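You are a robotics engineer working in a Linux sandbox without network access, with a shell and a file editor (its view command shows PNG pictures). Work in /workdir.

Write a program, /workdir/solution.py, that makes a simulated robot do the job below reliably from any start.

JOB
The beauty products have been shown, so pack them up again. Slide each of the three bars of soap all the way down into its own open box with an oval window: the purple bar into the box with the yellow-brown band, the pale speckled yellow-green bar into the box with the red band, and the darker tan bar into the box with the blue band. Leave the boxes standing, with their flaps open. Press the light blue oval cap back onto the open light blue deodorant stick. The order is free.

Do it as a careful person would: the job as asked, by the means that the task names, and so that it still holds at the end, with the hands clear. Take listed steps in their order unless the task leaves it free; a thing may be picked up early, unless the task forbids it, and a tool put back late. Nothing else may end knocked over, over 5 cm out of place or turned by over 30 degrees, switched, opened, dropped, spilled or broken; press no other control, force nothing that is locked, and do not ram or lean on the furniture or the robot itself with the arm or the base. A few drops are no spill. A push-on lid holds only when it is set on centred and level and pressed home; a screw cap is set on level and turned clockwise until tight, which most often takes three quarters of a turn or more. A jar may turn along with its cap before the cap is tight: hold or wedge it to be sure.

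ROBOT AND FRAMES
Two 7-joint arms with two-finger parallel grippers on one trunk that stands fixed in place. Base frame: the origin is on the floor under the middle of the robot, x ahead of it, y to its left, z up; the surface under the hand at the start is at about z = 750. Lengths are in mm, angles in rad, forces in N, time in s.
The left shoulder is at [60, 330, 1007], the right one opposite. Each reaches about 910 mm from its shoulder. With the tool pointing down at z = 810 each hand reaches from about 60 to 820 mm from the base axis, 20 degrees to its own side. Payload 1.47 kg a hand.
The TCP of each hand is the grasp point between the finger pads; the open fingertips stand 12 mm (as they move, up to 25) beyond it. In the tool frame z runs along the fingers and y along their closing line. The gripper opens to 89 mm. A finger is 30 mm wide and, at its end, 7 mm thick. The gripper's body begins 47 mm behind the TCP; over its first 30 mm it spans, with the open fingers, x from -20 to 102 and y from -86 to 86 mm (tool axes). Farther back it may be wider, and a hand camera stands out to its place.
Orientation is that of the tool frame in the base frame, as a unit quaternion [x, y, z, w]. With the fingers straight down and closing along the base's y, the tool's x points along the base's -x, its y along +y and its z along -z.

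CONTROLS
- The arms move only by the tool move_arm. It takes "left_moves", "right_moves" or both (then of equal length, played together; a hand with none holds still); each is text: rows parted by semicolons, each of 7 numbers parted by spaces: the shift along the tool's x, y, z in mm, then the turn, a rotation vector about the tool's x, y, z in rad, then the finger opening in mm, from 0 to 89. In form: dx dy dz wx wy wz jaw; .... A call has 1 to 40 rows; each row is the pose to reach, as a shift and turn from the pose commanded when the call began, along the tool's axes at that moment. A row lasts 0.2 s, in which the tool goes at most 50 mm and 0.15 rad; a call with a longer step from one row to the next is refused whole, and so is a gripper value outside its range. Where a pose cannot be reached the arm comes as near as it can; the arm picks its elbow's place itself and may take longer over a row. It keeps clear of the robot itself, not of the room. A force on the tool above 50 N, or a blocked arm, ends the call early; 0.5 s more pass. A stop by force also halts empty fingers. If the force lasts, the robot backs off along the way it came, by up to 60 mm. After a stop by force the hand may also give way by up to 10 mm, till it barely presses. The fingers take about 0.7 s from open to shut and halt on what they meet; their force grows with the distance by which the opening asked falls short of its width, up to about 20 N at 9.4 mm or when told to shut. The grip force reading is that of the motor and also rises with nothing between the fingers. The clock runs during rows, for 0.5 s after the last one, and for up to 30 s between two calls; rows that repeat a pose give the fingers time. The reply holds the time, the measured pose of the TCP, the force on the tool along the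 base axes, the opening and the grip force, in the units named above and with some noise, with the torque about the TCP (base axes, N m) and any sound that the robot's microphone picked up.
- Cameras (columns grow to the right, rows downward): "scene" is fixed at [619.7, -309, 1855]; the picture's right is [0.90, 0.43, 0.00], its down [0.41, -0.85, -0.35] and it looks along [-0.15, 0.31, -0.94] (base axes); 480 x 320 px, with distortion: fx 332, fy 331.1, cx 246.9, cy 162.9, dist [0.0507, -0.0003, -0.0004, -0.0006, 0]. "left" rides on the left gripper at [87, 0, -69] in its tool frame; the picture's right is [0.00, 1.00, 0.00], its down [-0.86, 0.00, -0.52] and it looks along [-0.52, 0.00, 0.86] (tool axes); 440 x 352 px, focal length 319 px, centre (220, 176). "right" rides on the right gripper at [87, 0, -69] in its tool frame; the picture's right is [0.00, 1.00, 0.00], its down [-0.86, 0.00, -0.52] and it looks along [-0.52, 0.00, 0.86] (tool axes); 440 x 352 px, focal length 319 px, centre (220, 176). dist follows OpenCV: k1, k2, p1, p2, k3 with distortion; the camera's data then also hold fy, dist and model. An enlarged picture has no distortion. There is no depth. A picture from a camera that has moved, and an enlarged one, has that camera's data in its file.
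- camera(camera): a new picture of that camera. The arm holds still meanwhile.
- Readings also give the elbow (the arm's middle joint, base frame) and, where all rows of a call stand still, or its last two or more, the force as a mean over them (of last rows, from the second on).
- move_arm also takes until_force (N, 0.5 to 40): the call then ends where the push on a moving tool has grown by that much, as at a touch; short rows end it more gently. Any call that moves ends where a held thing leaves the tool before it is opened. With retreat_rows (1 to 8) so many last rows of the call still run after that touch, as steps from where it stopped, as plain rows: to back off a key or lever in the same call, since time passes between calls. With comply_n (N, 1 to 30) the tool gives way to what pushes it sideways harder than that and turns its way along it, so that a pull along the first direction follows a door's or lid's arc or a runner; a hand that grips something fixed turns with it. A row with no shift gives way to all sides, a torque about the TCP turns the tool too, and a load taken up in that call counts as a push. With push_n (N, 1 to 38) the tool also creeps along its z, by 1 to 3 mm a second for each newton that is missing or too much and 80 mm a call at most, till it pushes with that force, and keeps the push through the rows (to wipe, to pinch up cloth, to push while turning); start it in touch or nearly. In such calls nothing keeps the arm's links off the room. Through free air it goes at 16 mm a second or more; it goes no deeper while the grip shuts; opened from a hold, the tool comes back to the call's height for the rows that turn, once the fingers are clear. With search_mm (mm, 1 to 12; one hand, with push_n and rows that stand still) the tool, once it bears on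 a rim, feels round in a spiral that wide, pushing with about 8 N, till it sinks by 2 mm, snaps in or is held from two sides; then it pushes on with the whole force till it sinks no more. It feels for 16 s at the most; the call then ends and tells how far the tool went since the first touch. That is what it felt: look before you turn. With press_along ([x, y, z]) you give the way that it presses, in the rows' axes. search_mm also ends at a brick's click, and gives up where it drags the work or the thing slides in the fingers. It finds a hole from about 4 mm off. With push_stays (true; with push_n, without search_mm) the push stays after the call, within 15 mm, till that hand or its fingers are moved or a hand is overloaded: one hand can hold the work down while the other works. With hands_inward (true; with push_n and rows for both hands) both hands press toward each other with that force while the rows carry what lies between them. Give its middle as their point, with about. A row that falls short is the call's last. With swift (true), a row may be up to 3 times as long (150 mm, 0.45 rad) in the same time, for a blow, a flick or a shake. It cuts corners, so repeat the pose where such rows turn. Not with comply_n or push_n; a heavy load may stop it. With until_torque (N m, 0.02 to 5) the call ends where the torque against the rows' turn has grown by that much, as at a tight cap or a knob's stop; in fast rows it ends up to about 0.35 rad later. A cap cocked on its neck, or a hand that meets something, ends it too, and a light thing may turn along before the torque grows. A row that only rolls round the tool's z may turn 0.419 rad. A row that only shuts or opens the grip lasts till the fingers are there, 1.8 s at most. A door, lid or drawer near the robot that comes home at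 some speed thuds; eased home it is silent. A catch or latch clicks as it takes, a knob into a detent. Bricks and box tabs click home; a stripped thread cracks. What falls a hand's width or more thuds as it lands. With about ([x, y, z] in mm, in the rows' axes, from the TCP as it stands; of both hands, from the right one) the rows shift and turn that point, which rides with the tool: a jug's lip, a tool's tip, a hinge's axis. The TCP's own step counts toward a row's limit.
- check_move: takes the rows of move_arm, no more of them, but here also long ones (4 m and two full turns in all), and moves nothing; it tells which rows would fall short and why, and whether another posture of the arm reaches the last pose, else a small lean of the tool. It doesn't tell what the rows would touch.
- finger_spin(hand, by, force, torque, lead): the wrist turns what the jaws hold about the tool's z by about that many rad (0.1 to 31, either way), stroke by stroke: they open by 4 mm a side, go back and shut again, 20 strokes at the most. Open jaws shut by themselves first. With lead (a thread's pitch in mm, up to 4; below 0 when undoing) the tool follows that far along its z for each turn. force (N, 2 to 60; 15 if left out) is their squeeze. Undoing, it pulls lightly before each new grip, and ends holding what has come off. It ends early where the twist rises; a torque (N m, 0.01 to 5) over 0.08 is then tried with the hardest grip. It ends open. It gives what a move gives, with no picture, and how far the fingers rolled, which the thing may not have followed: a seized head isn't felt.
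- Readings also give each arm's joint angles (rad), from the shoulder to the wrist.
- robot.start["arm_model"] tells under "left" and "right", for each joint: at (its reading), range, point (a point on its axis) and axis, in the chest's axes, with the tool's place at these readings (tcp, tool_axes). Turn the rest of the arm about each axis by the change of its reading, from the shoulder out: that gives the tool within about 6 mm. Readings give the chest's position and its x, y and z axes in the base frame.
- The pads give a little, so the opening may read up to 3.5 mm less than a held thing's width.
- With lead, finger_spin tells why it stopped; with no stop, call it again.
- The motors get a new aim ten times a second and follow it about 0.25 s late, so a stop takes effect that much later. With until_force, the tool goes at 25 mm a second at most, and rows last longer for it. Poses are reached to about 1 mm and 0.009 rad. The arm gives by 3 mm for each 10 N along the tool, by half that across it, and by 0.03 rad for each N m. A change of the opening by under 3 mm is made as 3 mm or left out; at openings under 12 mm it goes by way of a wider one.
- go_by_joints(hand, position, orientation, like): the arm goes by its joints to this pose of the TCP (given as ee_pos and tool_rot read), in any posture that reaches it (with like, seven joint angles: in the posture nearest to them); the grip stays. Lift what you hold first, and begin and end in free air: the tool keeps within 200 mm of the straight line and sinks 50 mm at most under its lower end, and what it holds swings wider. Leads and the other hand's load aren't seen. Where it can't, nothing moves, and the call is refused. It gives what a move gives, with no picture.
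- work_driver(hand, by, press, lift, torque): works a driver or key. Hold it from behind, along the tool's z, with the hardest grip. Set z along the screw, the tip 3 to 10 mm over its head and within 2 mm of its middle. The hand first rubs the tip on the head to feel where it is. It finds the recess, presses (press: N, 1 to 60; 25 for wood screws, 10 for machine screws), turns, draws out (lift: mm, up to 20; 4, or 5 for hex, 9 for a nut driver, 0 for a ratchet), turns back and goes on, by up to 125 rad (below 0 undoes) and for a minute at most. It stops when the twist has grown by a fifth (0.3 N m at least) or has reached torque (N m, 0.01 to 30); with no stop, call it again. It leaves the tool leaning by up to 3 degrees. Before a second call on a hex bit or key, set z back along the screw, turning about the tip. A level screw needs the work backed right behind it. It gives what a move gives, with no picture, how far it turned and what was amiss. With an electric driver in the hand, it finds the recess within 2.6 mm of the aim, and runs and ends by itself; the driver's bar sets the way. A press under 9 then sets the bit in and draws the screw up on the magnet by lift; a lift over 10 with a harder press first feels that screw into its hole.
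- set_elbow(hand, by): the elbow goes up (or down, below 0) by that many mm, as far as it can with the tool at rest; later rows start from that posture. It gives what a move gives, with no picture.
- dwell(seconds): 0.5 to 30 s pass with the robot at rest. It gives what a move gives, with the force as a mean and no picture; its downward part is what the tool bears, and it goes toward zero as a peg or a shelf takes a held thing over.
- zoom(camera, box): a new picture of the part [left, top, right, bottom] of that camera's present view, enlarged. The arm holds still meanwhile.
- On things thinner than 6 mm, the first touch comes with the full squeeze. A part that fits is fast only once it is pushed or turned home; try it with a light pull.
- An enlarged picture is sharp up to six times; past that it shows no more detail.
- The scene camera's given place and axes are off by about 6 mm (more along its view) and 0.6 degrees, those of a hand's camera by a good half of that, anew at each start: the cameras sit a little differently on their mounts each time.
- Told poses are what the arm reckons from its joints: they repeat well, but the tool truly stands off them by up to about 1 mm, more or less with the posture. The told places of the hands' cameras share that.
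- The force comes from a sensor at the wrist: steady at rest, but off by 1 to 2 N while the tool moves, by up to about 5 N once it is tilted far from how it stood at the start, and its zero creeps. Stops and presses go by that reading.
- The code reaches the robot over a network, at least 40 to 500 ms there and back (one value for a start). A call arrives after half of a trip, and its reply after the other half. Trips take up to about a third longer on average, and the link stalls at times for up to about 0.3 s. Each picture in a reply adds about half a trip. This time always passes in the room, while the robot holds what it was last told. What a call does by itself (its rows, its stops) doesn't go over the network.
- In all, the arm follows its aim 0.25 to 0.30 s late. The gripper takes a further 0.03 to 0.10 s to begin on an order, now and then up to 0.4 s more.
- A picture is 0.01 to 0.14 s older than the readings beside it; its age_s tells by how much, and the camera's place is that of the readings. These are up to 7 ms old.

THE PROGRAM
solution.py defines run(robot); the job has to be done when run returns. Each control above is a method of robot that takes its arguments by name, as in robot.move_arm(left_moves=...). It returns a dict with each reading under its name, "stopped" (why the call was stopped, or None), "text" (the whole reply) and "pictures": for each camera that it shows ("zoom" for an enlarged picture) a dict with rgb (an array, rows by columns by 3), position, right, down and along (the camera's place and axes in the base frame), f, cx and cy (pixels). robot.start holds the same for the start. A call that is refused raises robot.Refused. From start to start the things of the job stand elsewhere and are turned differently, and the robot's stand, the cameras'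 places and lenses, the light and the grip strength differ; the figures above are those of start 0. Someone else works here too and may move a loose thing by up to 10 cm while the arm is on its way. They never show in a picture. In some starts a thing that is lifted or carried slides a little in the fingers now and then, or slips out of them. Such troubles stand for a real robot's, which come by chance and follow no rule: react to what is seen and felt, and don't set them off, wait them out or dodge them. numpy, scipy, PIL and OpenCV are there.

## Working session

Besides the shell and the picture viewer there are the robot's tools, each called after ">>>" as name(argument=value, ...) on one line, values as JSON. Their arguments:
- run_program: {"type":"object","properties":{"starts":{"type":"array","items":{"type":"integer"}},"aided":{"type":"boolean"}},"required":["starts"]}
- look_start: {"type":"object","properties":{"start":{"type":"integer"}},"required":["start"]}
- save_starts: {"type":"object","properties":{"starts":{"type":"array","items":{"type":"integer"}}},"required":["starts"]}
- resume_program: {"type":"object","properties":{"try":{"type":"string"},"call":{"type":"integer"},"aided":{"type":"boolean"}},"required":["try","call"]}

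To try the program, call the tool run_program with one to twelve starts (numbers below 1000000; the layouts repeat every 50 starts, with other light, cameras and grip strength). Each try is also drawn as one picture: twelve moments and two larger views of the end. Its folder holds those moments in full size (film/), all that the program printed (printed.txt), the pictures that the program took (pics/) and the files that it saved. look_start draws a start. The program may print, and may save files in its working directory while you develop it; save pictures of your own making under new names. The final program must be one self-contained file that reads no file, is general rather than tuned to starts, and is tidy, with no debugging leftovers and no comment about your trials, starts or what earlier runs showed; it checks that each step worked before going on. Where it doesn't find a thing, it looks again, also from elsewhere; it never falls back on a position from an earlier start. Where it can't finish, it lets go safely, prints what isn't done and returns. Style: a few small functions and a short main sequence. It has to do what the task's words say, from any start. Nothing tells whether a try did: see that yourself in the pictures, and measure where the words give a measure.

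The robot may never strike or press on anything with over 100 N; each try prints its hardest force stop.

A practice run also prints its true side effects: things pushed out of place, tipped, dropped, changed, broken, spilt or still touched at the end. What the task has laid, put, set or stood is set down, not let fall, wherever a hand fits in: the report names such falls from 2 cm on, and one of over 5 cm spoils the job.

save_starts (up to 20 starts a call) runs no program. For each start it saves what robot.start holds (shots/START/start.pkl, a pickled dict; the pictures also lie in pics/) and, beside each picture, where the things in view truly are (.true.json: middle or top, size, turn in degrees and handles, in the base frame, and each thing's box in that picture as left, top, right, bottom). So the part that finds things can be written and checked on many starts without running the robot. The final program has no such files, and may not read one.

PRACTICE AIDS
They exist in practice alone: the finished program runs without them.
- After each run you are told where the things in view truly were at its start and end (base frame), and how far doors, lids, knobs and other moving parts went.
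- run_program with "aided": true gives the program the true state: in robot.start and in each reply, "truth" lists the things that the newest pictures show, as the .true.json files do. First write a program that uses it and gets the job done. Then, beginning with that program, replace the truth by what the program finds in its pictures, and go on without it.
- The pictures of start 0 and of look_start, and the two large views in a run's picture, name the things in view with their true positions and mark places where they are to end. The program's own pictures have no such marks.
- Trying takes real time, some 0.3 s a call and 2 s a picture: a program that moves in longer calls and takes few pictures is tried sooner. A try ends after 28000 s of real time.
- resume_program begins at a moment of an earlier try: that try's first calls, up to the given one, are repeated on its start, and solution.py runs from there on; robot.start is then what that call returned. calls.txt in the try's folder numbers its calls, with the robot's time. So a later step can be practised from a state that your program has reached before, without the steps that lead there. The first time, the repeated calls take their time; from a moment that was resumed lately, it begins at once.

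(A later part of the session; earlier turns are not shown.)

View /workdir/view/a.png

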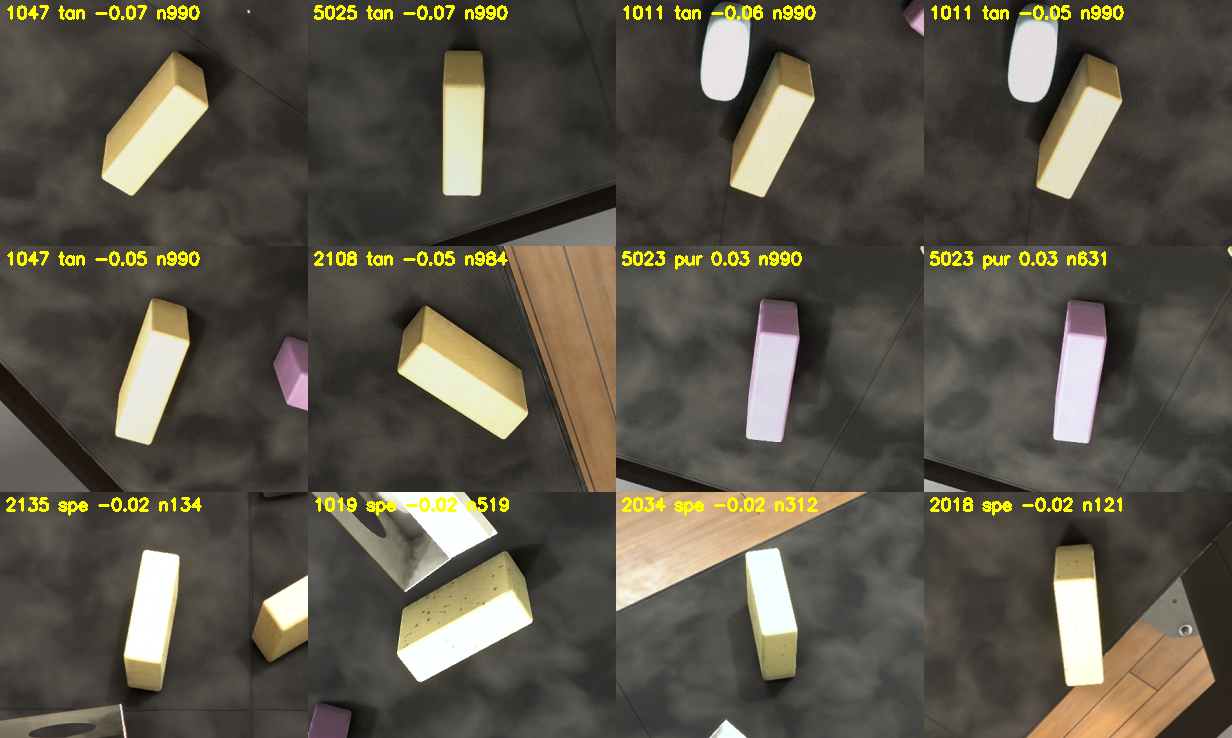

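```bash
cd /workdir; ls; ls src tools; wc -l src/*.py; cat tools/ed.py
```

```text
pics
runs
shots
solution.py
src
src_v1
start0
tools
view
src:
10_head.py
20_shapes.py
30_vision.py
35_table.py
40_arm.py
50_scene.py
60_plan.py
70_act.py

tools:
__pycache__
build.sh
data.py
dev.py
ed.py
exp1.py
exp_cap.py
exp_entry.py
exp_search.py
exp_watch.py
fallback_v1.py
final.py
fk.py
harness.py
hm.py
layouts.py
mont.py
moved.py
odd.py
plansim.py
reach.py
scn.py
sightings.py
slips.py
soapset.py
sol.py
sol_h.py
sol_survey.py
spy.py
summ.py
sweeps.py
truth.py
  101 src/10_head.py
   95 src/20_shapes.py
  223 src/30_vision.py
   49 src/35_table.py
  209 src/40_arm.py
  212 src/50_scene.py
  153 src/60_plan.py
  189 src/70_act.py
 1231 total
def sub(path,a,b,count=1):
    s=open(path).read(); assert a in s,(path,a); open(path,'w').write(s.replace(a,b,count))
def between(path,a,b,new):
    s=open(path).read(); i=s.index(a); j=s.index(b,i) if b else len(s); open(path,'w').write(s[:i]+new+s[j:])
H,S,V,A,C,P,X=['/workdir/src/'+n for n in ('10_head.py','20_shapes.py','30_vision.py','40_arm.py','50_scene.py','60_plan.py','70_act.py')]
```

```bash
cd /workdir; cat src/00*.py src/10*.py src/20*.py 2>/dev/null | head -330
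```

```text
"""Put three bars of soap into their boxes and press the cap onto the deodorant stick.

Things are found by fitting their outlines to the pictures of the hand cameras.
Poses are 4 x 4 matrices; a thing's origin is the middle of its foot. Units: mm, rad.
"""
from collections import Counter, namedtuple
from contextlib import suppress
from copy import copy
from dataclasses import dataclass
from functools import cache, cached_property, partial
from itertools import product

import cv2
import numpy as np
from scipy import ndimage
from scipy.optimize import least_squares, linear_sum_assignment
from scipy.spatial import ConvexHull, Delaunay, cKDTree
from scipy.spatial.transform import Rotation

TABLE = 750.0
UP = np.array([0.0, 0.0, 1.0])


class Trouble(Exception):
    """A step did not work; the message says which."""


def DEBUG(*args):
    pass


# ---------------------------------------------------------------- geometry

def wrap(angle):
    return (angle + np.pi) % (2 * np.pi) - np.pi


def level(angle):
    return np.array([np.cos(angle), np.sin(angle), 0.0])


def frame(shift=(0, 0, 0), turn=(0, 0, 0)):
    pose = np.eye(4)
    pose[:3, :3], pose[:3, 3] = Rotation.from_rotvec(turn).as_matrix(), shift
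    return pose


def standing(x, y, yaw, z=TABLE):
    return frame((x, y, z), UP * yaw)


def raised(pose, by):
    return frame(UP * by) @ pose


def turned(pose, turn, about):
    """That pose, turned about a point; turn and point are in its own axes."""
    return pose @ frame(about, turn) @ frame(-np.asarray(about))


def apply(pose, points):
    return points @ pose[:3, :3].T + pose[:3, 3]


def offset(start, end):
    """Shift and rotation vector that lead from one pose to another, in the axes of the first."""
    step = np.linalg.inv(start) @ end
    return np.r_[step[:3, 3], Rotation.from_matrix(step[:3, :3]).as_rotvec()]


def differ(a, b, shift, turn):
    return np.abs(offset(a, b) / np.repeat((shift, turn), 3)).max() > 1


def yaw_of(pose):
    return np.arctan2(pose[1, 0], pose[0, 0])


def upright(pose):
    return standing(*pose[:2, 3], yaw_of(pose))


def settled(pose):
    """That pose put squarely on the table, unless it clearly leans or lies on something."""
    return pose if differ(upright(pose), pose, 18, 0.1) else upright(pose)


def apart(a, b):
    return np.linalg.norm(a[:2, 3] - b[:2, 3])


def block(xs, ys, zs):
    return np.stack(np.meshgrid(xs, ys, zs, indexing="ij"), axis=-1).reshape(-1, 3).astype(float)


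def filling(corners, step):
    """Points that fill the block round the corners."""
    spans = zip(corners.min(axis=0), corners.max(axis=0))
    return block(*[np.linspace(low, high, int((high - low) / step) + 2) for low, high in spans])


# ---------------------------------------------------------------- the things

@dataclass(eq=False)
class Shape:
    kind: str
    size: tuple    # length, thickness and height as it stands
    layers: list   # convex parts as corner points; a layer hides those after it
    righted: "Shape" = None   # if it has toppled: the shape a quarter turn nearer to standing,
    insides: tuple = ()       # and the poses that this may have within it

    @property
    def top(self):
        """The middle of its bright upper face; that of a box is its flap."""
        return np.array([0, 30.0, 72.0]) if self.kind == "box" else UP * self.size[2]

    @property
    def parts(self):
        return [part for layer in self.layers for part in layer]

    @cached_property
    def points(self):
        return np.vstack([filling(part, 6) for part in self.parts])


def ovals(*sections):
    """A stack of rounded ovals, each given as length, thickness and height."""
    ring = np.array([level(a)[:2] for a in np.arange(48) * np.pi / 24])
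    ring /= np.linalg.norm(ring, 3, axis=1, keepdims=True)
    return np.vstack([np.c_[ring * (length / 2, thick / 2), np.full(48, z)] for length, thick, z in sections])


def soap_shape(length, thick=25.0, height=56.3, radius=2.5):
    ball = np.delete(block(*[(-1, 0, 1)] * 3), 13, axis=0)
    ball *= radius / np.linalg.norm(ball, axis=1, keepdims=True)
    core = block(*[(radius - side / 2, side / 2 - radius) for side in (length, thick, height)])
    corners = np.vstack([corner + ball[(ball * corner >= 0).all(axis=1)] for corner in core])
    return Shape("soap", (length, thick, height), [[corners + UP * height / 2]])


def box_shape(length, thick=31.3, height=67.3):
    """An open box; its flap stands out on the +y side and ends in a tab that points up."""
    ends, sides = np.array([-length / 2, length / 2]), (-thick / 2, thick / 2)
    fold = block(ends, [thick / 2 + 30.4], [height + 10.4])
    flap = np.vstack([block(ends, [thick / 2], [height]), fold])
    tab = np.vstack([fold, fold + (0, -2.3, 6.8)]) * (1 - 5 / length, 1, 1)
    rim, body = block(ends, sides, [height]), block(ends, sides, (0, height))
    return Shape("box", (length, thick, height), [[flap, tab], [rim], [body]])


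def toppled(shape, axis):
    """The shape as it lies after turning about that axis, whose length counts quarter turns."""
    turn = frame(turn=np.multiply(axis, np.pi / 2))
    corners = apply(turn, shape.parts[0])
    low, high = corners.min(axis=0), corners.max(axis=0)
    foot = np.r_[(low + high)[:2] / 2, low[2]]
    one_way = shape.kind == "cap" and not shape.righted
    insides = [frame(turn=UP * yaw) @ frame(-foot) @ turn for yaw in ((0,) if one_way else (0, np.pi))]
    return Shape(shape.kind, tuple(high - low), [[corners - foot]], shape, tuple(insides))


@cache
def rests(shape):
    """The outlines with which a soap or the cap may come to rest."""
    return [shape, toppled(shape, (1, 0, 0)), toppled(shape, (0, 1, 0))]


CAP = Shape("cap", (57.2, 29.0, 33.6), [[ovals((57.2, 29, 0), (57.2, 29, 31.4), (55.9, 27.7, 32.9), (52.9, 24.6, 33.6))]])
UPTURNED = toppled(rests(CAP)[1], (1, 0, 0))
STICK = Shape("stick", (56.6, 28.4, 105.0), [[ovals((56.6, 28.4, 0), (56.6, 28.4, 79.7)),
                                             ovals((50.5, 25.3, 79.7), (50.5, 25.3, 97.5), (45.7, 22.8, 101.3), (25, 10, 105))]])
CAPPED = Shape("stick", (57.2, 29.0, 112.6), [[np.vstack([ovals((56.6, 28.4, 0)), CAP.parts[0] + UP * 79])]])

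# Each thing's shape, and how much redder than the cloth it looks.
THINGS = {
    "yellow-brown box": (box_shape(88.7), 0.15), "red box": (box_shape(86.2), 0.48), "blue box": (box_shape(88.7), -0.17),
    "stick": (STICK, 0.0),
    "purple soap": (soap_shape(81.0), 0.26), "speckled soap": (soap_shape(78.7), -0.04), "tan soap": (soap_shape(81.0), 0.02),
    "cap": (CAP, 0.0),
}
JOBS = {"purple soap": "yellow-brown box", "speckled soap": "red box", "tan soap": "blue box", "cap": "stick"}
SEAT = {"soap": 2.0, "cap": 79.0}      # how high the foot of each is when it is home
MOUTH = {"soap": 66.5, "cap": 104.5}   # and when it first meets the box or the stick


@dataclass(eq=False)
class Thing:
    name: str
    shape: Shape
    pose: np.ndarray

    @property
    def parts(self):
        return [apply(self.pose, part) for part in self.shape.parts]
```

```bash
cd /workdir; cat src/30_vision.py src/35_table.py
```

```text
# ---------------------------------------------------------------- outlines in pictures

class View:
    """A picture from an arm's camera, whose axes are x right, y down and z along the view."""

    def __init__(self, arm, told, rgb=np.zeros((352, 440, 1)), focal=319.0, centre=(220, 176)):
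        self.arm, self.told, self.rgb, self.focal, self.centre = arm, told, np.float32(rgb), focal, np.array(centre) - 0.5
        self.open = np.pad(np.ones(np.subtract(rgb.shape[:2], 6), np.uint8), 3)

    @property
    def pose(self):
        return self.told @ self.arm.camera_error

    def project(self, points):
        local = (points - self.pose[:3, 3]) @ self.pose[:3, :3]
        return self.focal * local[..., :2] / np.maximum(local[..., 2:], 1.0) + self.centre

    def scale(self, point):
        """Pixels for each mm at that point."""
        return self.focal / max((point - self.pose[:3, 3]) @ self.pose[:3, 2], 1.0)

    def shows(self, pixels):
        return sample(self.open, pixels) > 0

    def without(self, hidden):
        """This view without what the given convex parts hide."""
        view = copy(self)
        view.open = self.open.copy()
        for part in hidden:
            if ((part - view.pose[:3, 3]) @ view.pose[:3, 2]).min() > 10:
                hull = cv2.convexHull(view.project(part).round().astype(np.int32))
                cv2.fillConvexPoly(view.open, hull, 0)
                cv2.polylines(view.open, [hull], True, 0, 9)
        return view

    @cached_property
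    def edges(self):
        """How steeply the brightness changes to the right and downward, relative to itself."""
        grey = cv2.GaussianBlur(np.log(self.rgb.mean(axis=2) + 30), (0, 0), 1.2)
        return np.dstack([cv2.Sobel(grey, cv2.CV_32F, *way, scale=1 / 8) for way in ((1, 0), (0, 1))])

    @cached_property
    def cloth(self):
        """Where the picture shows the dark, colourless table cloth."""
        rgb = cv2.GaussianBlur(self.rgb, (0, 0), 1.5)
        light = rgb.max(axis=2)
        dark = light < np.percentile(light, 30)
        tint = rgb / (light[..., None] + 10)
        tint -= np.median(tint[dark], axis=0)
        return np.uint8((light < 2 * np.median(light[dark]) + 30) & (np.ptp(tint, axis=2) < 0.15))


def sample(image, pixels):
    grid = np.float32(pixels).reshape(-1, pixels.shape[-2], 2)
    values = cv2.remap(image, grid, None, cv2.INTER_LINEAR, borderMode=cv2.BORDER_REPLICATE)
    return values.reshape(pixels.shape[:-1] + image.shape[2:])


def outline(shape, pose, view, spacing=2.0):
    """Points on the visible outline of a shape, the outline's normals in the picture, and the share seen."""
    points, normals, walls = [], [], []
    spacing *= view.scale(pose[:3, 3])
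    for layer in shape.layers:
        traced = []
        for part in layer:
            part = apply(pose, part)
            part = part[cv2.convexHull(np.float32(view.project(part)), returnPoints=False).ravel()]
            ring = np.vstack([part, part[0]])
            pixels = view.project(ring)
            step = np.diff(pixels, axis=0)
            length = np.hypot(*step.T) + 1e-9
            normal = step[:, ::-1] * (1, -1) / length[:, None]
            along = np.interp(np.arange(0, length.sum(), spacing), np.r_[0, length.cumsum()], np.arange(len(ring)))
            i, t = along.astype(int) % len(part), (along % 1)[:, None]
            traced.append((ring[i] * (1 - t) + ring[i + 1] * t, normal[i]))
            walls.append((normal, (normal * pixels[1:]).sum(axis=1)))
        for spots, normal in traced:
            beside = view.project(spots) + normal
            free = np.all([(beside @ way.T > bound).any(axis=1) for way, bound in walls], axis=0)
            points.append(spots[free])
            normals.append(normal[free])
    points, normals = np.vstack(points), np.vstack(normals)
    seen = view.shows(view.project(points))
    return points[seen], normals[seen], seen.mean()


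def nearest_edges(view, pixels, normals, reach):
    """How far along each normal the best edge lies, in pixels, and how clear it is, from 0 to 1."""
    steps = np.arange(-np.ceil(reach) - 1.5, np.ceil(reach) + 1.6, 0.5)
    spots = pixels[:, None] + steps[:, None] * normals[:, None]
    colours = sum(sample(view.rgb, spots + k * normals[:, None, ::-1] * (1, -1)) for k in (-1, 0, 1)) / 3
    slope = np.sqrt(((colours[:, 4:] - colours[:, :-4]) ** 2).mean(axis=2))
    contrast = slope / (colours[:, 2:-2].mean(axis=2) + 30)
    peak = (slope[:, 1:-1] >= slope[:, :-2]) & (slope[:, 1:-1] >= slope[:, 2:])
    darker = colours[:, 5:-1].sum(axis=2) < colours[:, 1:-5].sum(axis=2)
    merit = peak * np.sqrt(contrast[:, 1:-1]) * np.exp(-0.5 * (steps[3:-3] / reach) ** 2) * np.where(darker, 1, 0.6)
    row, best = np.arange(len(pixels)), merit.argmax(axis=1) + 1
    left, middle, right = (slope[row, best + k] for k in (-1, 0, 1))
    shift = steps[best + 2] + 0.25 * np.clip((left - right) / (left - 2 * middle + right - 1e-6), -1, 1)
    return shift, peak.any(axis=1) * np.clip(contrast[row, best] / 0.2 - 0.3, 0, 1)


# How far a pose may give in a fit: three shifts and three turns.
FREE = (20, 20, 20, 0.1, 0.1, 0.5)
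LOOSELY_ON_TABLE = (50, 50, 1.5, 0.004, 0.004, 1.0)
ON_TABLE = (50, 50, 0.1, 0.001, 0.001, 1.0)
NEARLY_FIXED = (1, 1, 0.1, 0.001, 0.001, 0.01)
WIDE, NARROW = (6, 4, 3, 2, 1.5, 1, 1), (2, 1.5, 1.5, 1, 1)   # how far each round of a fit looks for edges
Fit = namedtuple("Fit", "support pose")


def fit(shape, start, view, slack=ON_TABLE, reaches=WIDE, pivot=None):
    """Pull a pose onto the edges in a view. The support is the share of its outline that ends on edges."""
    pivot = raised(frame(start[:3, 3]), shape.size[2]) if pivot is None else pivot
    prior, state, pose = 1 / np.square(slack), np.zeros(6), start
    for reach in reaches:
        points, normals, _ = outline(shape, pose, view)
        if len(points) < 12:
            return Fit(0.0, start)
        scale = view.scale(pose[:3, 3])
        shift, clear = nearest_edges(view, view.project(points), normals, max(reach * scale, 1.5))
        local = apply(np.linalg.inv(view.pose), points)
        push = np.c_[normals, -(normals * local[:, :2]).sum(axis=1) / local[:, 2]] * view.focal / local[:, 2:]
        push = push @ view.pose[:3, :3].T @ pivot[:3, :3]
        slopes = np.c_[push, np.cross(apply(np.linalg.inv(pivot), points) - state[:3], push)]
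        weight = clear / (1 + (shift / max(0.5 * reach * scale, 0.7)) ** 2) / max(scale, 1) ** 2
        state += np.linalg.solve(np.diag(prior) + slopes.T @ (slopes * weight[:, None]),
                                 slopes.T @ (weight * shift) - prior * state)
        pose = pivot @ frame(state[:3], state[3:]) @ np.linalg.inv(pivot) @ start
    miss = np.abs(shift) / max(0.8 * scale, 0.9)
    return Fit(np.mean(np.sqrt(clear) * (miss < 1) * (1.02 - 0.2 * miss)), pose)


def best(fits):
    return max(fits, key=lambda found: found.support, default=Fit(0.0, None))


def support(fits):
    return np.mean([found.support for found in fits])


def refit(shape, start, view, slack):
    """The best of several fits that begin round a pose."""
    found = fit(shape, start, view, slack)
    nudges = [] if found.support > 0.9 else [8 * level(a * np.pi / 2) for a in range(4)]
    return best([found] + [fit(shape, start @ frame(nudge), view, slack) for nudge in nudges])


# ---------------------------------------------------------------- searching the table

GRID = block(np.arange(120, 1080, 4), np.arange(-780, 780, 4), [TABLE]).reshape(240, -1, 3)


def edge_merit(shape, pose, view, shifts):
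    """How much of the outline lies on edges, for each shift of the pose."""
    points, normals, seen = outline(shape, pose, view, 6.0)
    if seen < 0.3:
        return np.zeros(len(shifts))
    slope = (sample(view.edges, view.project(points + shifts[:, None])) * normals).sum(axis=2)
    return np.minimum(np.abs(slope) / 0.15, 1).mean(axis=1) * min(seen + 0.3, 1)


def candidates(shape, view, count=4):
    """The best fits of a standing shape anywhere in a view: its top is a bright patch beside a darker one."""
    spots = GRID + UP * shape.top[2]
    pixels = view.project(spots)
    light = sample(view.rgb.max(axis=2), pixels)
    patch = ndimage.minimum_filter(light, 3) > 1.4 * ndimage.minimum_filter(light, 11) + 30
    spots = spots[patch & view.shows(pixels)]
    cells, found, picks = spots[:, 0] // 120 * 100 + spots[:, 1] // 120, [], []
    yaws = np.arange(0, 2 * np.pi if shape.kind == "box" else np.pi, np.pi / 15)
    for near in (spots[cells == cell] for cell in np.unique(cells)):
        middle = near.mean(axis=0)
        poses = [frame(middle, UP * yaw) @ frame(-shape.top) for yaw in yaws]
        merits = np.array([edge_merit(shape, pose, view, near - middle) for pose in poses])
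        found += [(merit.max(), shift, poses[merit.argmax()]) for merit, shift in zip(merits.T, near - middle)]
    for _, shift, pose in sorted(found, key=lambda item: -item[0])[:500]:
        if len(picks) < count and all(apart(frame(shift) @ pose, other) > 15 for other in picks):
            picks.append(frame(shift) @ pose)
    return [fit(shape, pose, view, LOOSELY_ON_TABLE) for pose in picks]


def clutter(views):
    """Points that fill whatever stands on the cloth: the room that no view sees through."""
    def votes(points):
        pixels = [view.project(points) for view in views]
        return np.sum([[view.shows(at) & (sample(view.cloth, at) == wanted) for wanted in (0, 1)]
                       for view, at in zip(views, pixels)], axis=0)

    solid, clear = votes(GRID)
    labels = ndimage.label(ndimage.binary_opening(clear > solid, iterations=4))[0]
    cloth = np.argwhere(labels == np.bincount(labels[labels > 0]).argmax())
    table = cv2.fillConvexPoly(np.zeros(labels.shape, np.uint8), cv2.convexHull(cloth[:, ::-1].copy()), 1)
    feet, points = ndimage.binary_opening((table > 0) & (2 * solid > clear), iterations=1), []
    for z in range(4, 125, 8):
        solid, clear = votes(GRID + UP * z)
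        points.append(GRID[feet & (solid > 3 * clear)] + UP * z)
    return np.vstack(points)


def hollow(pose, view):
    """Whether the top of the cap shows as a bright rim round a darker inside."""
    length, thick, height = CAP.size
    rim, inside = (sample(view.rgb, view.project(apply(pose, ovals((length - by, thick - by, height))))) for by in (2.4, 10))
    return np.median(np.log((rim + 1) / (inside + 1))) > 0.15


def redness(shape, pose, view):
    """How much redder than the cloth some points of a soap are, or those of a box's end walls and band."""
    eye, points = apply(np.linalg.inv(pose), view.pose[:3, 3]), filling(shape.parts[-1], 6) * 0.8 + UP * 5
    if shape.kind == "box":
        length, thick, height = shape.size
        end = block([np.sign(eye[0]) * length / 2], np.arange(-12, 13, 3), np.arange(8, 60, 3))
        band = block(np.arange(-40, 41, 2), [-thick / 2], height - np.array([4, 8]))
        points = np.vstack([end[:len(end) * int(abs(eye[0]) > length / 2 + 20)], band[:len(band) * int(eye[1] < -40)]])
    if not len(points):
        return []
    pixels = view.project(apply(pose, points))
    rgb = sample(view.rgb, pixels)
    rgb = rgb[view.shows(pixels) & (rgb.max(axis=1) < 245)]
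    return list(np.log((rgb + 1) / np.mean(view.rgb[view.cloth > 0] + 1, axis=0)) @ (1, -1.2, 0.2))


# ---------------------------------------------------------------- what is known of the table

CLEAR = TABLE + 135   # round the job's things, hand and load travel above this
TALL = TABLE + 310    # and above this elsewhere, where tall things may stand


class Scene:
    def __init__(self):
        self.things = {}                   # by name, those that stand on the table at a known pose
        self.clutter = np.zeros((0, 3))    # points that fill everything else
        self.places = []                   # where things have been found
        self.heights = np.full(GRID.shape[:2], TALL)
        self.todo, self.placed = set(JOBS), set()   # a placed item has been let go at its target, but not felt there yet
        self.sweeps, self.unfound, self.mishaps = 0, set(), Counter()

    def add(self, thing):
        self.things[thing.name] = thing
        self.clutter = self.clutter[cKDTree(apply(thing.pose, thing.shape.points)).query(self.clutter)[0] > 12]
        self.places.append(thing.pose[:3, 3])
        ground = [place + 130 * level(a) for place in [(60, 150, 0), (60, -150, 0), *self.places] for a in range(44)]
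        sides = ConvexHull(np.array(ground)[:, :2]).equations
        self.heights = np.interp((GRID[..., :2] @ sides[:, :2].T + sides[:, 2]).max(axis=2), (0, 60), (CLEAR, TALL))

    def roof(self, points):
        """How high these points have to be for travelling."""
        cells = np.clip((points - GRID[0, 0])[:, :2] // 4, 0, np.subtract(self.heights.shape, 1)).astype(int)
        return self.heights[cells[:, 0], cells[:, 1]]

    def amid(self, points):
        """Whether these points lie among the places of the things, and so surely over the table."""
        field = Delaunay([place[:2] + 10 * level(a)[:2] for place in self.places for a in (0, 2, 4)])
        return field.find_simplex(points[..., :2]) >= 0

    def missing(self):
        return ({JOBS[item] for item in self.todo} | self.todo - self.placed) - set(self.things)

    def others(self, *things):
        return [thing for thing in self.things.values() if thing.name not in [t.name for t in things if t]]

    def parts(self, *but):
        return [part for thing in self.others(*but) for part in thing.parts]

    def obstacles(self, *but):
        return cKDTree(np.vstack([self.clutter] + [apply(t.pose, t.shape.points) for t in self.others(*but)]))

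    def taken(self, pose):
        return any(apart(pose, thing.pose) < 25 for thing in self.things.values())
```

```bash
cd /workdir; cat src/40_arm.py src/50_scene.py
```

```text
# ---------------------------------------------------------------- an arm

OPEN = 89.0
MOUNT = frame((87, 0, -69), (0, -0.545, 0)) @ frame(turn=UP * np.pi / 2)   # the camera in the tool frame
PICTURE = np.array([440, 352])
PARKED = (0.7, 400, 0.2)   # bearing, distance and lean


def tool_pose(position, heading, lean):
    """Fingers down, then leant toward the heading, which is the side that the camera is on."""
    return frame(position, UP * heading) @ frame(turn=(0, -lean, 0)) @ frame(turn=(np.pi, 0, 0))


def heading_of(tool):
    return np.arctan2(tool[..., 0, 1], -tool[..., 1, 1])


def fingertip(jaw):
    """How far the fingers reach beyond the TCP: they swing on links of 55 mm."""
    return np.sqrt(55 ** 2 - (jaw / 2 - 9) ** 2) - 30


def fingers(jaw):
    """The two fingers as convex parts in the tool frame."""
    end = fingertip(jaw)
    finger = np.vstack([block((-15, 15), (0, 7), [end]), block((-15, 15), (0, 12), [end - 42])]) + (0, jaw / 2, 0)
    return [finger, finger * (1, -1, 1)]


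@cache
def hand(jaw):
    """Points that fill fingers, links, body, camera and wrist, in the tool frame."""
    blocks = [((-15, 15), (-jaw / 2 - 25, jaw / 2 + 25), (-47, -28)), ((-20, 20), (-jaw / 2 - 41, jaw / 2 + 41), (-77, -47)),
              ((-38, 38), (-55, 55), (-160, -65)), ((-62, -38), (-25, 25), (-122, -85)), ((38, 105), (-18, 18), (-105, -69)),
              ((-40, 40), (-40, 40), (-200, -160)), ((-121, -30), (-45, 45), (-280, -215))]
    return np.vstack([filling(finger, 7) for finger in fingers(jaw)] + [filling(block(*b), 15) for b in blocks])


class Arm:
    def __init__(self, robot, side, scene):
        self.robot, self.side, self.scene, self.sign = robot, side, scene, 1 if side == "left" else -1
        self.shoulder = np.array(robot.start["chest position"]) + (60, 330 * self.sign, 0)
        self.take_in(robot.start)
        self.aim, self.jaw, self.other = self.pose, OPEN, None
        self.camera_error, self.sightings, self.centred = np.eye(4), [], []
        self.load, self.bias = None, None   # the thing held, posed in the tool frame, and how far off pictures put it

    def take_in(self, reply):
        self.reply = reply
        self.pose = frame(self.read("ee_pos"), Rotation.from_quat(self.read("tool_rot")).as_rotvec())

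    def read(self, name):
        return self.reply[f"{self.side}_{name}"]

    def bearing(self, tool):
        return np.arctan2(tool[..., 1, 3] - self.shoulder[1], tool[..., 0, 3] - self.shoulder[0])

    def twist(self, tool):
        """About how far the last joint is turned in that pose."""
        return wrap(heading_of(tool) - self.bearing(tool))

    def strain(self, tools):
        """How awkward these tool poses are for the arm; infinite where it cannot take them."""
        along = tools[..., :3, 2]
        flange = tools[..., :3, 3] - 247 * along
        reach = flange - self.shoulder
        axial = (reach * along).sum(axis=-1)
        wrist = np.hypot(axial, np.linalg.norm(reach - axial[..., None] * along, axis=-1) - 76)
        twist, lean = np.abs(self.twist(tools)), np.arccos(np.clip(-along[..., 2], -1, 1))
        gaps = [np.linalg.norm(flange[..., :2] - self.shoulder[:2] * (1, side), axis=-1) for side in (1, -1)]
        free = (flange[..., 0] > 160) & (gaps[0] > 200) & (gaps[1] > 290)
        fine = free & (wrist < 645) & (twist < 2.4) & (lean < 1.42) & (np.abs(tools[..., 2, 1]) < 0.35)
        cost = 0.05 * twist ** 2 * (1 + 3 * lean) + (np.maximum(wrist - 590, 0) / 70) ** 2 + np.maximum(280 - gaps[0], 0) / 150
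        return np.where(fine, cost, np.inf)

    def outpost(self, bearing, distance, lean):
        """A pose high over the table; the bearing counts outward."""
        x, y, _ = self.shoulder + distance * level(bearing * self.sign)
        return tool_pose((x, y, 1220), bearing * self.sign, lean)

    def above(self, tool, points=None):
        """That pose, raised till hand and load, or the given points of the tool, clear what stands on the table."""
        points = apply(tool, np.vstack([hand(self.jaw), *(self.load.parts if self.load else [])]) if points is None else points)
        return raised(tool, max((self.scene.roof(points) - points[:, 2]).max(), 0))

    def between(self, start, goal, count):
        """Evenly spaced poses up to the goal; the hand turns the way that keeps the wrist off its limit."""
        swing = self.twist(goal) - self.twist(start) + wrap(self.bearing(goal) - self.bearing(start))
        tilt = offset(frame(turn=UP * swing) @ start, goal)[3:]
        for t in np.arange(1, count + 1) / count:
            pose = frame(turn=UP * swing * t) @ start @ frame(turn=tilt * t)
            pose[:3, 3] = start[:3, 3] * (1 - t) + goal[:3, 3] * t
            yield pose

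    def follow(self, reply, goal):
        """Take in the reply to a move; tells whether the tool got to the goal."""
        self.take_in(reply)
        arrived = not reply["stopped"] and not differ(goal, self.pose, 8, 0.1)
        self.aim = goal if arrived else self.pose
        if self.load and abs(self.read("gripper_width") + 1 - self.jaw) > 5:
            name, self.load, self.jaw = self.load.name, None, 0
            raise Trouble(f"the {name} has slipped out of the fingers")
        return arrived

    def play(self, poses, **options):
        jaw = 0 if self.load else self.jaw
        rows = ";".join(" ".join(f"{v:.4f}" for v in (*offset(self.aim, pose), jaw)) for pose in poses)
        return self.follow(self.robot.move_arm(**{f"{self.side}_moves": rows}, **options), poses[-1])

    def move(self, *goals, stride=40.0, **options):
        """Go straight through the goals; tells whether the tool got to the last one."""
        poses = []
        for start, goal in zip([self.aim, *goals], goals):
            step = offset(start, goal)
            count = int(max(np.linalg.norm(step[:3]) / stride, np.linalg.norm(step[3:]) / min(stride / 45, 0.12)) + 0.99)
            poses += [start @ frame(step[:3] * t, step[3:] * t) for t in np.arange(1, count + 1) / max(count, 1)]
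        return all(self.play(poses[i:i + 40], **options) for i in range(0, len(poses), 40))

    def creep(self, *goals, **options):
        """A move that makes up for how far the tool now stands off its aim."""
        return self.move(*[self.aim @ np.linalg.inv(self.pose) @ goal for goal in goals], **options)

    def hop(self, goal):
        """Go by the joints, into a posture with the elbow up; where that is refused, go higher, or else straight."""
        like = [-self.sign * self.bearing(goal), 0.3, 0, 1.5, 0, 1, self.sign * self.twist(goal)]
        for pose in (goal, raised(goal, 40), raised(goal, 80)):
            with suppress(self.robot.Refused):
                self.follow(self.robot.go_by_joints(
                    hand=self.side, position=pose[:3, 3].tolist(), like=[float(q) for q in like],
                    orientation=Rotation.from_matrix(pose[:3, :3]).as_quat().tolist()), pose)
                break
            DEBUG("refused", pose[:3, 3])
        else:
            self.move(goal)
        if self.reply["stopped"]:
            raise Trouble(f"the {self.side} arm was stopped on its way")

    def detour(self, start, end):
        """The pose to pass on the way, so that the load goes round the things rather than over them."""
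        below, shifts = cKDTree(self.scene.obstacles().data[:, :2]), range(-120, 121, 60)
        vias = np.array([frame(shift) @ pose for pose in list(self.between(start, end, 4))[:3] for shift in block(shifts, shifts, [0])])
        middles = (vias @ self.load.pose)[:, :2, 3]
        risk = 30 * self.strain(vias) + 500 * ~self.scene.amid(middles)
        for pose in (start, end):
            legs = np.linspace((pose @ self.load.pose)[:2, 3], middles, 15)
            risk += np.linalg.norm(legs[0] - middles, axis=1) * np.interp(below.query(legs)[0], (20, 55), (1.15, 0.15)).mean(axis=0)
        return [vias[risk.argmin()]] if risk.min() < 500 else []

    def go(self, goal):
        """Go up, across and down to the goal; a long way across is done in hops that keep close to the line."""
        start, end = self.above(self.aim), self.above(goal)
        if differ(start, end, 130, 0.45) and self.move(start):
            for stop in (self.detour(start, end) if self.load else []) + [end]:
                way, turn = np.linalg.norm((stop - self.aim)[:3, [3, 2]], axis=0)
                for pose in self.between(self.aim, stop, int(max(way / (160 if self.load else 300), turn / 0.5)) + 1):
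                    self.hop(self.above(pose))
        if differ(self.above(self.aim), end, 200, 1.0) or not self.move(self.above(self.aim), end, goal):
            raise Trouble(f"the {self.side} arm did not get where it was sent")

    def travel(self, goal):
        """Go to the goal, with the other arm out of the way."""
        self.other.park()
        self.go(goal)

    def park(self):
        self.go(self.outpost(*PARKED))

    def set_jaw(self, jaw):
        self.jaw, self.load = jaw, None
        self.play([self.aim])

    def cover(self, tool=None):
        """The parts that ride in front of the camera."""
        tool = self.pose if tool is None else tool
        return [apply(tool, part) for part in fingers(self.jaw) + (self.load.parts if self.load else [])]

    def look(self, points=None):
        """A picture from the hand's camera, enlarged round the given points."""
        if points is None:
            picture = self.robot.camera(camera=self.side)["pictures"][self.side]
        else:
            pixels = np.clip(View(self, self.pose @ MOUNT).project(points), 0, PICTURE)
            half = np.clip(((np.ptp(pixels, axis=0) / 2 + 25) / PICTURE).max(), 0.1, 0.5) * PICTURE
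            middle = np.clip((pixels.min(axis=0) + pixels.max(axis=0)) / 2, half, PICTURE - half)
            box = [int(v) for v in np.r_[middle - half, middle + half].round()]
            picture = self.robot.zoom(camera=self.side, box=box)["pictures"]["zoom"]
        axes = np.column_stack([picture[key] for key in ("right", "down", "along")])
        camera = frame(picture["position"], Rotation.from_matrix(axes).as_rotvec())
        self.pose = camera @ np.linalg.inv(MOUNT)
        return View(self, camera, picture["rgb"], picture["f"], (picture["cx"], picture["cy"]))

    def calibrate(self):
        """Find how the camera sits on its mount: a thing must stand on the table, at one place in all its views,
        and one that is held must be midway between the fingers."""
        def misfits(error):
            fix = frame(error[:3], error[3:])
            rows = [error / (4, 4, 4, 0.006, 0.006, 0.006), [apply(MOUNT @ fix, point)[1] / 0.15 for point in self.centred]]
            for group in self.sightings:
                poses = np.array([told @ fix @ seen for told, seen in group])
                true = settled(poses.mean(axis=0)) @ frame(UP * 40)
                for pose, (told, _) in zip(poses @ frame(UP * 40), group):
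                    rows += [(pose - true)[:3, 3] @ told[:3, :3] / (0.6, 0.6, 1.5), offset(true, pose)[3:] / 0.01]
            return np.concatenate(rows)

        error = least_squares(misfits, np.zeros(6), loss="soft_l1", x_scale="jac").x
        self.camera_error = frame(error[:3], error[3:])
        DEBUG("calibrate", self.side, error * (1, 1, 1, 57, 57, 57))


# ---------------------------------------------------------------- finding the things

SWEEPS = [[(-0.8, 450, 0.45), (-0.45, 700, 0.6), (0.15, 700, 0.6), (0.1, 430, 0.35)],
          [(-0.4, 480, 0.1), (-0.7, 620, 0.6), (-0.15, 620, 0.75), (0.4, 560, 0.45)]]


def best_vantage(arm, thing, tools, liking):
    """Of some tool poses the one that shows the thing best."""
    merits = liking - 0.3 * arm.strain(np.array(tools))
    for i in np.flatnonzero(np.isfinite(merits)):
        view = View(arm, tools[i] @ MOUNT).without(arm.cover(tools[i]) + arm.scene.parts(thing))
        merits[i] += outline(thing.shape, thing.pose, view, 6.0)[2]
    if not np.isfinite(merits.max()):
        raise Trouble(f"the {thing.name} is out of the {arm.side} hand's reach")
    return tools[merits.argmax()]


def look_at(arm, thing):
    """A close view of the thing, without what hides it."""
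    return arm.look(np.vstack(thing.parts)).without(arm.cover() + arm.scene.parts(thing))


def slant_views(arm, thing):
    """Tool poses, above all tall things, from which the camera looks down on the thing at a slant."""
    middle = apply(thing.pose, UP * thing.shape.size[2] / 2)
    for turn, (lean, slant) in product(np.arange(-2, 2.1, 0.4), [(0.05, -0.5), (0.7, 0.45), (1.0, 0.7)]):
        heading = arm.bearing(thing.pose) + turn
        tool = tool_pose((0, 0, TALL + 30), heading, lean)
        eye = (tool @ MOUNT)[:3, 3]
        shift = middle - eye - level(heading) * (eye[2] - middle[2]) * np.tan(slant)
        yield frame(shift * (1, 1, 0)) @ tool


def lookalikes(shape, pose):
    """Poses that are easily mixed up: the flap of a box looks like its opening, one end of the cap like the other."""
    shifts = (0, 31) if shape.kind == "box" else (0,) if shape.righted is CAP else ()
    return [pose] + [pose @ frame((0, y, 0), UP * np.pi) for y in shifts]


def inspect(arms, thing, overviews):
    """Look closely at a thing from two sides; gives each view with the pose seen in it, or none if it isn't there."""
    choices = [(arm, np.array(list(slant_views(arm, thing)))) for arm in arms]
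    arm, tools = max(choices, key=lambda choice: np.isfinite(choice[0].strain(choice[1])).sum())
    views, liking = [], np.zeros(len(tools))
    for _ in range(2):
        try:
            arm.travel(best_vantage(arm, thing, tools, liking))
        except Trouble:
            return []
        views.append(look_at(arm, thing))
        poses = [thing.pose] + [found.pose for found in candidates(thing.shape, views[-1], 3)
                                if found.support > 0.5 and apart(found.pose, thing.pose) < 60]
        fits = max(([refit(thing.shape, other, view, FREE) for view in views]
                    for pose in poses for other in lookalikes(thing.shape, pose)), key=support)
        DEBUG("inspect", arm, thing, views[-1], fits[-1])
        if support(fits) < 0.6:
            return []
        thing.pose = settled(fits[-1].pose)
        overviews.append(arm.look().without(arm.cover()))
        liking = 0.5 * np.abs(np.sin(0.8 * wrap(heading_of(tools) - heading_of(arm.pose))))
    return [(view, found.pose) for view, found in zip(views, fits)]


def guesses(shapes, views, leaning):
    """Things of these shapes that may stand on the table, or lean on something; the best supported come first."""
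    rated, looks = [], [(shape, shape, np.eye(4)) for shape in shapes]
    for shape, axis in product(shapes, [(0.3, 0, 0), (0, 0.3, 0)] if leaning else []):
        looks.append((shape, tilted := toppled(shape, axis), tilted.insides[0]))
    for shape, look, inside in looks:
        fits = sorted((found for view in views for found in candidates(look, view)), key=lambda found: -found.support)
        for found in fits[:20]:
            near = [view for view in views if outline(look, found.pose, view)[2] > 0.7]
            slack = FREE if leaning else LOOSELY_ON_TABLE
            supports = sorted((fit(look, found.pose, view, slack).support for view in near), reverse=True)
            rated.append((np.mean((supports + [0.7, 0.0])[:2]), Thing(f"thing {len(rated)}", shape, upright(found.pose) @ inside)))
    return [thing for merit, thing in sorted(rated, key=lambda item: -item[0]) if merit > 0.52]


Match = namedtuple("Match", "misfit support thing arm sightings")


def likeness(thing, looks):
    """How badly a named thing matches these looks: in colour, in outline and in size, which shows as its distance."""
    views, arm = [view for view, _ in looks], looks[0][0].arm
    fits = [fit(thing.shape, pose, view, FREE) for view, pose in looks]
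    tints = np.array([tint for view, found in zip(views, fits) for tint in redness(thing.shape, found.pose, view)] or [0.0])
    if thing.shape.kind == "box":
        tints = tints[np.abs(tints) >= np.median(np.abs(tints))]
    rise = min(np.mean([apply(found.pose, thing.shape.parts[-1])[:, 2].min() for found in fits]) - TABLE, 20)
    DEBUG("tint", thing.name, round(np.median(tints), 2), round(rise, 1), round(support(fits), 2))
    errors = (np.median(tints) - THINGS[thing.name][1]) / 0.03, rise / (4 if arm.sightings else 10)
    sightings = [(view.told, np.linalg.inv(view.pose) @ found.pose) for view, found in zip(views, fits)]
    return Match(np.hypot(1, errors).sum() - support(fits) / 0.05, support(fits) * (rise > -20), thing, arm, sightings)


def find(arms, scene, names, views, overviews):
    """Find the named things, which are of one kind, and tell them apart."""
    shapes = {name: rests(THINGS[name][0]) if name in JOBS and scene.sweeps > 1 else [THINGS[name][0]] for name in names}
    found, tried, sure, enough = [], [], 0, 0.68 if shapes[names[0]][0].kind == "box" else 0.85
    for thing in guesses(shapes[names[0]], views, set(names) & set(JOBS) & scene.unfound):
        repeated = any(shape is thing.shape and apart(pose, thing.pose) < 25 for shape, pose in tried)
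        if sure == len(names) or len(tried) == 10 or repeated or scene.taken(thing.pose):
            continue
        tried.append((thing.shape, thing.pose))
        looks, rest = inspect(arms, thing, overviews), shapes[names[0]].index(thing.shape)
        matches = [likeness(Thing(name, shapes[name][rest], thing.pose), looks) for name in names if looks]
        if best(matches).support > enough and not scene.taken(thing.pose):
            scene.things[thing.name] = thing
            found.append(matches)
            sure += best(matches).support > 0.3 + 0.7 * enough
    scene.things = {name: thing for name, thing in scene.things.items() if name in THINGS}
    misfits = np.reshape([match.misfit for matches in found for match in matches], (-1, len(names)))
    chosen = [found[i][j] for i, j in zip(*linear_sum_assignment(misfits))]
    for arm in arms:
        arm.sightings += [match.sightings for match in chosen if match.arm is arm]
        arm.calibrate()
    for _, _, thing, arm, sightings in chosen:
        thing.pose = settled(np.mean([told @ arm.camera_error @ seen for told, seen in sightings], axis=0))
        scene.add(thing)
        DEBUG("found", thing)


def survey(arms, scene):
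    """Sweep the table with both hand cameras, find all things of the kinds that are missed, and map the rest."""
    views, overviews = [], []
    scene.sweeps += 1
    for arm in arms:
        arm.set_jaw(OPEN)
        for post in SWEEPS[(scene.sweeps - 1) % 2]:
            arm.travel(arm.outpost(*post))
            views.append(arm.look().without(arm.cover()))
    for kind in ("box", "stick", "soap", "cap"):
        names = [name for name in THINGS if THINGS[name][0].kind == kind and (name not in JOBS or name in scene.todo - scene.placed)]
        if scene.missing() & set(names):
            scene.things = {name: thing for name, thing in scene.things.items() if name not in names}
            find(arms, scene, names, views, overviews)
    scene.clutter = clutter([view.without(scene.parts()) for view in views + overviews])
    scene.unfound = scene.missing()


def locate(arm, thing, tool):
    """Measure a thing's pose anew from near that tool pose, and follow it if it has been moved; gives the view."""
    offsets, start = block((-150, -100, -50, 0, 50), (-60, 0, 60), [0]), thing.pose
    for _ in range(3):
        near = frame((thing.pose - start)[:3, 3]) @ tool
        tools = [arm.above(frame(apply(frame(turn=UP * heading_of(near)), shift)) @ near) for shift in offsets]
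        liking = -np.linalg.norm(np.array(tools)[:, :3, 3] - arm.above(near)[:3, 3], axis=1) / 700
        arm.travel(best_vantage(arm, thing, tools, liking))
        if arm.load:
            check_load(arm)
        view = look_at(arm, thing)
        found = refit(thing.shape, thing.pose, view, LOOSELY_ON_TABLE)
        DEBUG("locate", arm, thing, view, found)
        if found.support > 0.65:
            thing.pose = settled(fit(thing.shape, settled(found.pose), view, ON_TABLE, NARROW).pose)
            DEBUG("located", thing)
            if apart(start, thing.pose) > 20:
                arm.scene.add(thing)
            return view
        found = best(candidates(thing.shape, arm.look().without(arm.cover() + arm.scene.parts(thing))))
        if found.support < 0.7:
            break
        thing.pose = upright(found.pose)
    del arm.scene.things[thing.name]
    raise Trouble(f"the {thing.name} is not where it was")


def still_there(arm, thing):
    """Check from where the hand is that a thing has not been moved, as far as it can be seen."""
    view = look_at(arm, thing)
    if outline(thing.shape, thing.pose, view)[2] < 0.1:
        return True
    found = fit(thing.shape, thing.pose, view, NEARLY_FIXED, NARROW)
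    DEBUG("check", arm, thing, view, found)
    return found.support > 0.45


def see_load(arm, start):
    """Fit the load, from that pose on, with the freedom that it has between the fingers."""
    shape, closing = arm.load.shape, np.abs(arm.load.pose[1, :3])
    view = arm.look(apply(arm.pose, np.vstack(arm.load.parts)))
    start = arm.pose @ start
    pads = start @ frame(apply(np.linalg.inv(arm.load.pose), UP * 12))
    slack = np.r_[5, 5, 5, 0.003 + 0.05 * (closing + UP * (shape.kind == "cap"))]
    held = fit(shape, start, view, slack, NARROW, pads)
    if held.support < 0.8:
        across = np.cross(closing, UP)
        slips = [frame(across * x - UP * z, closing * turn) for x, z, turn in block((-10, 0, 10), (0, 8), np.arange(-2, 3) / 4)]
        fits = [fit(shape, pads @ slip @ np.linalg.inv(pads) @ start, view, slack, WIDE, pads) for slip in slips]
        held = max([held] + fits, key=lambda found: found.support - 0.3 * abs(offset(start, found.pose)[3:]).max())
    DEBUG("held", arm, view, held, start)
    return Fit(held.support, np.linalg.inv(arm.pose) @ held.pose)


def learn_load(arm):
    """Look at a load that still stands on the table, to learn how far off the pictures put it."""
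    held, arm.bias = see_load(arm, arm.load.pose), np.eye(4)
    if held.support > 0.7 and not differ(arm.load.pose, held.pose, 6, 0.08):
        seen = np.linalg.inv(MOUNT @ arm.camera_error) @ held.pose
        arm.centred.append(apply(seen, UP * arm.load.shape.size[2] * 0.7))
        arm.calibrate()
        arm.bias = np.linalg.inv(arm.load.pose) @ MOUNT @ arm.camera_error @ seen


def check_load(arm):
    """See whether the load has slid in the fingers."""
    held = see_load(arm, arm.load.pose @ arm.bias)
    if held.support > 0.6 and differ(arm.load.pose @ arm.bias, held.pose, 1.2, 0.03):
        arm.load.pose = held.pose @ np.linalg.inv(arm.bias)
        DEBUG("slid", arm)
```

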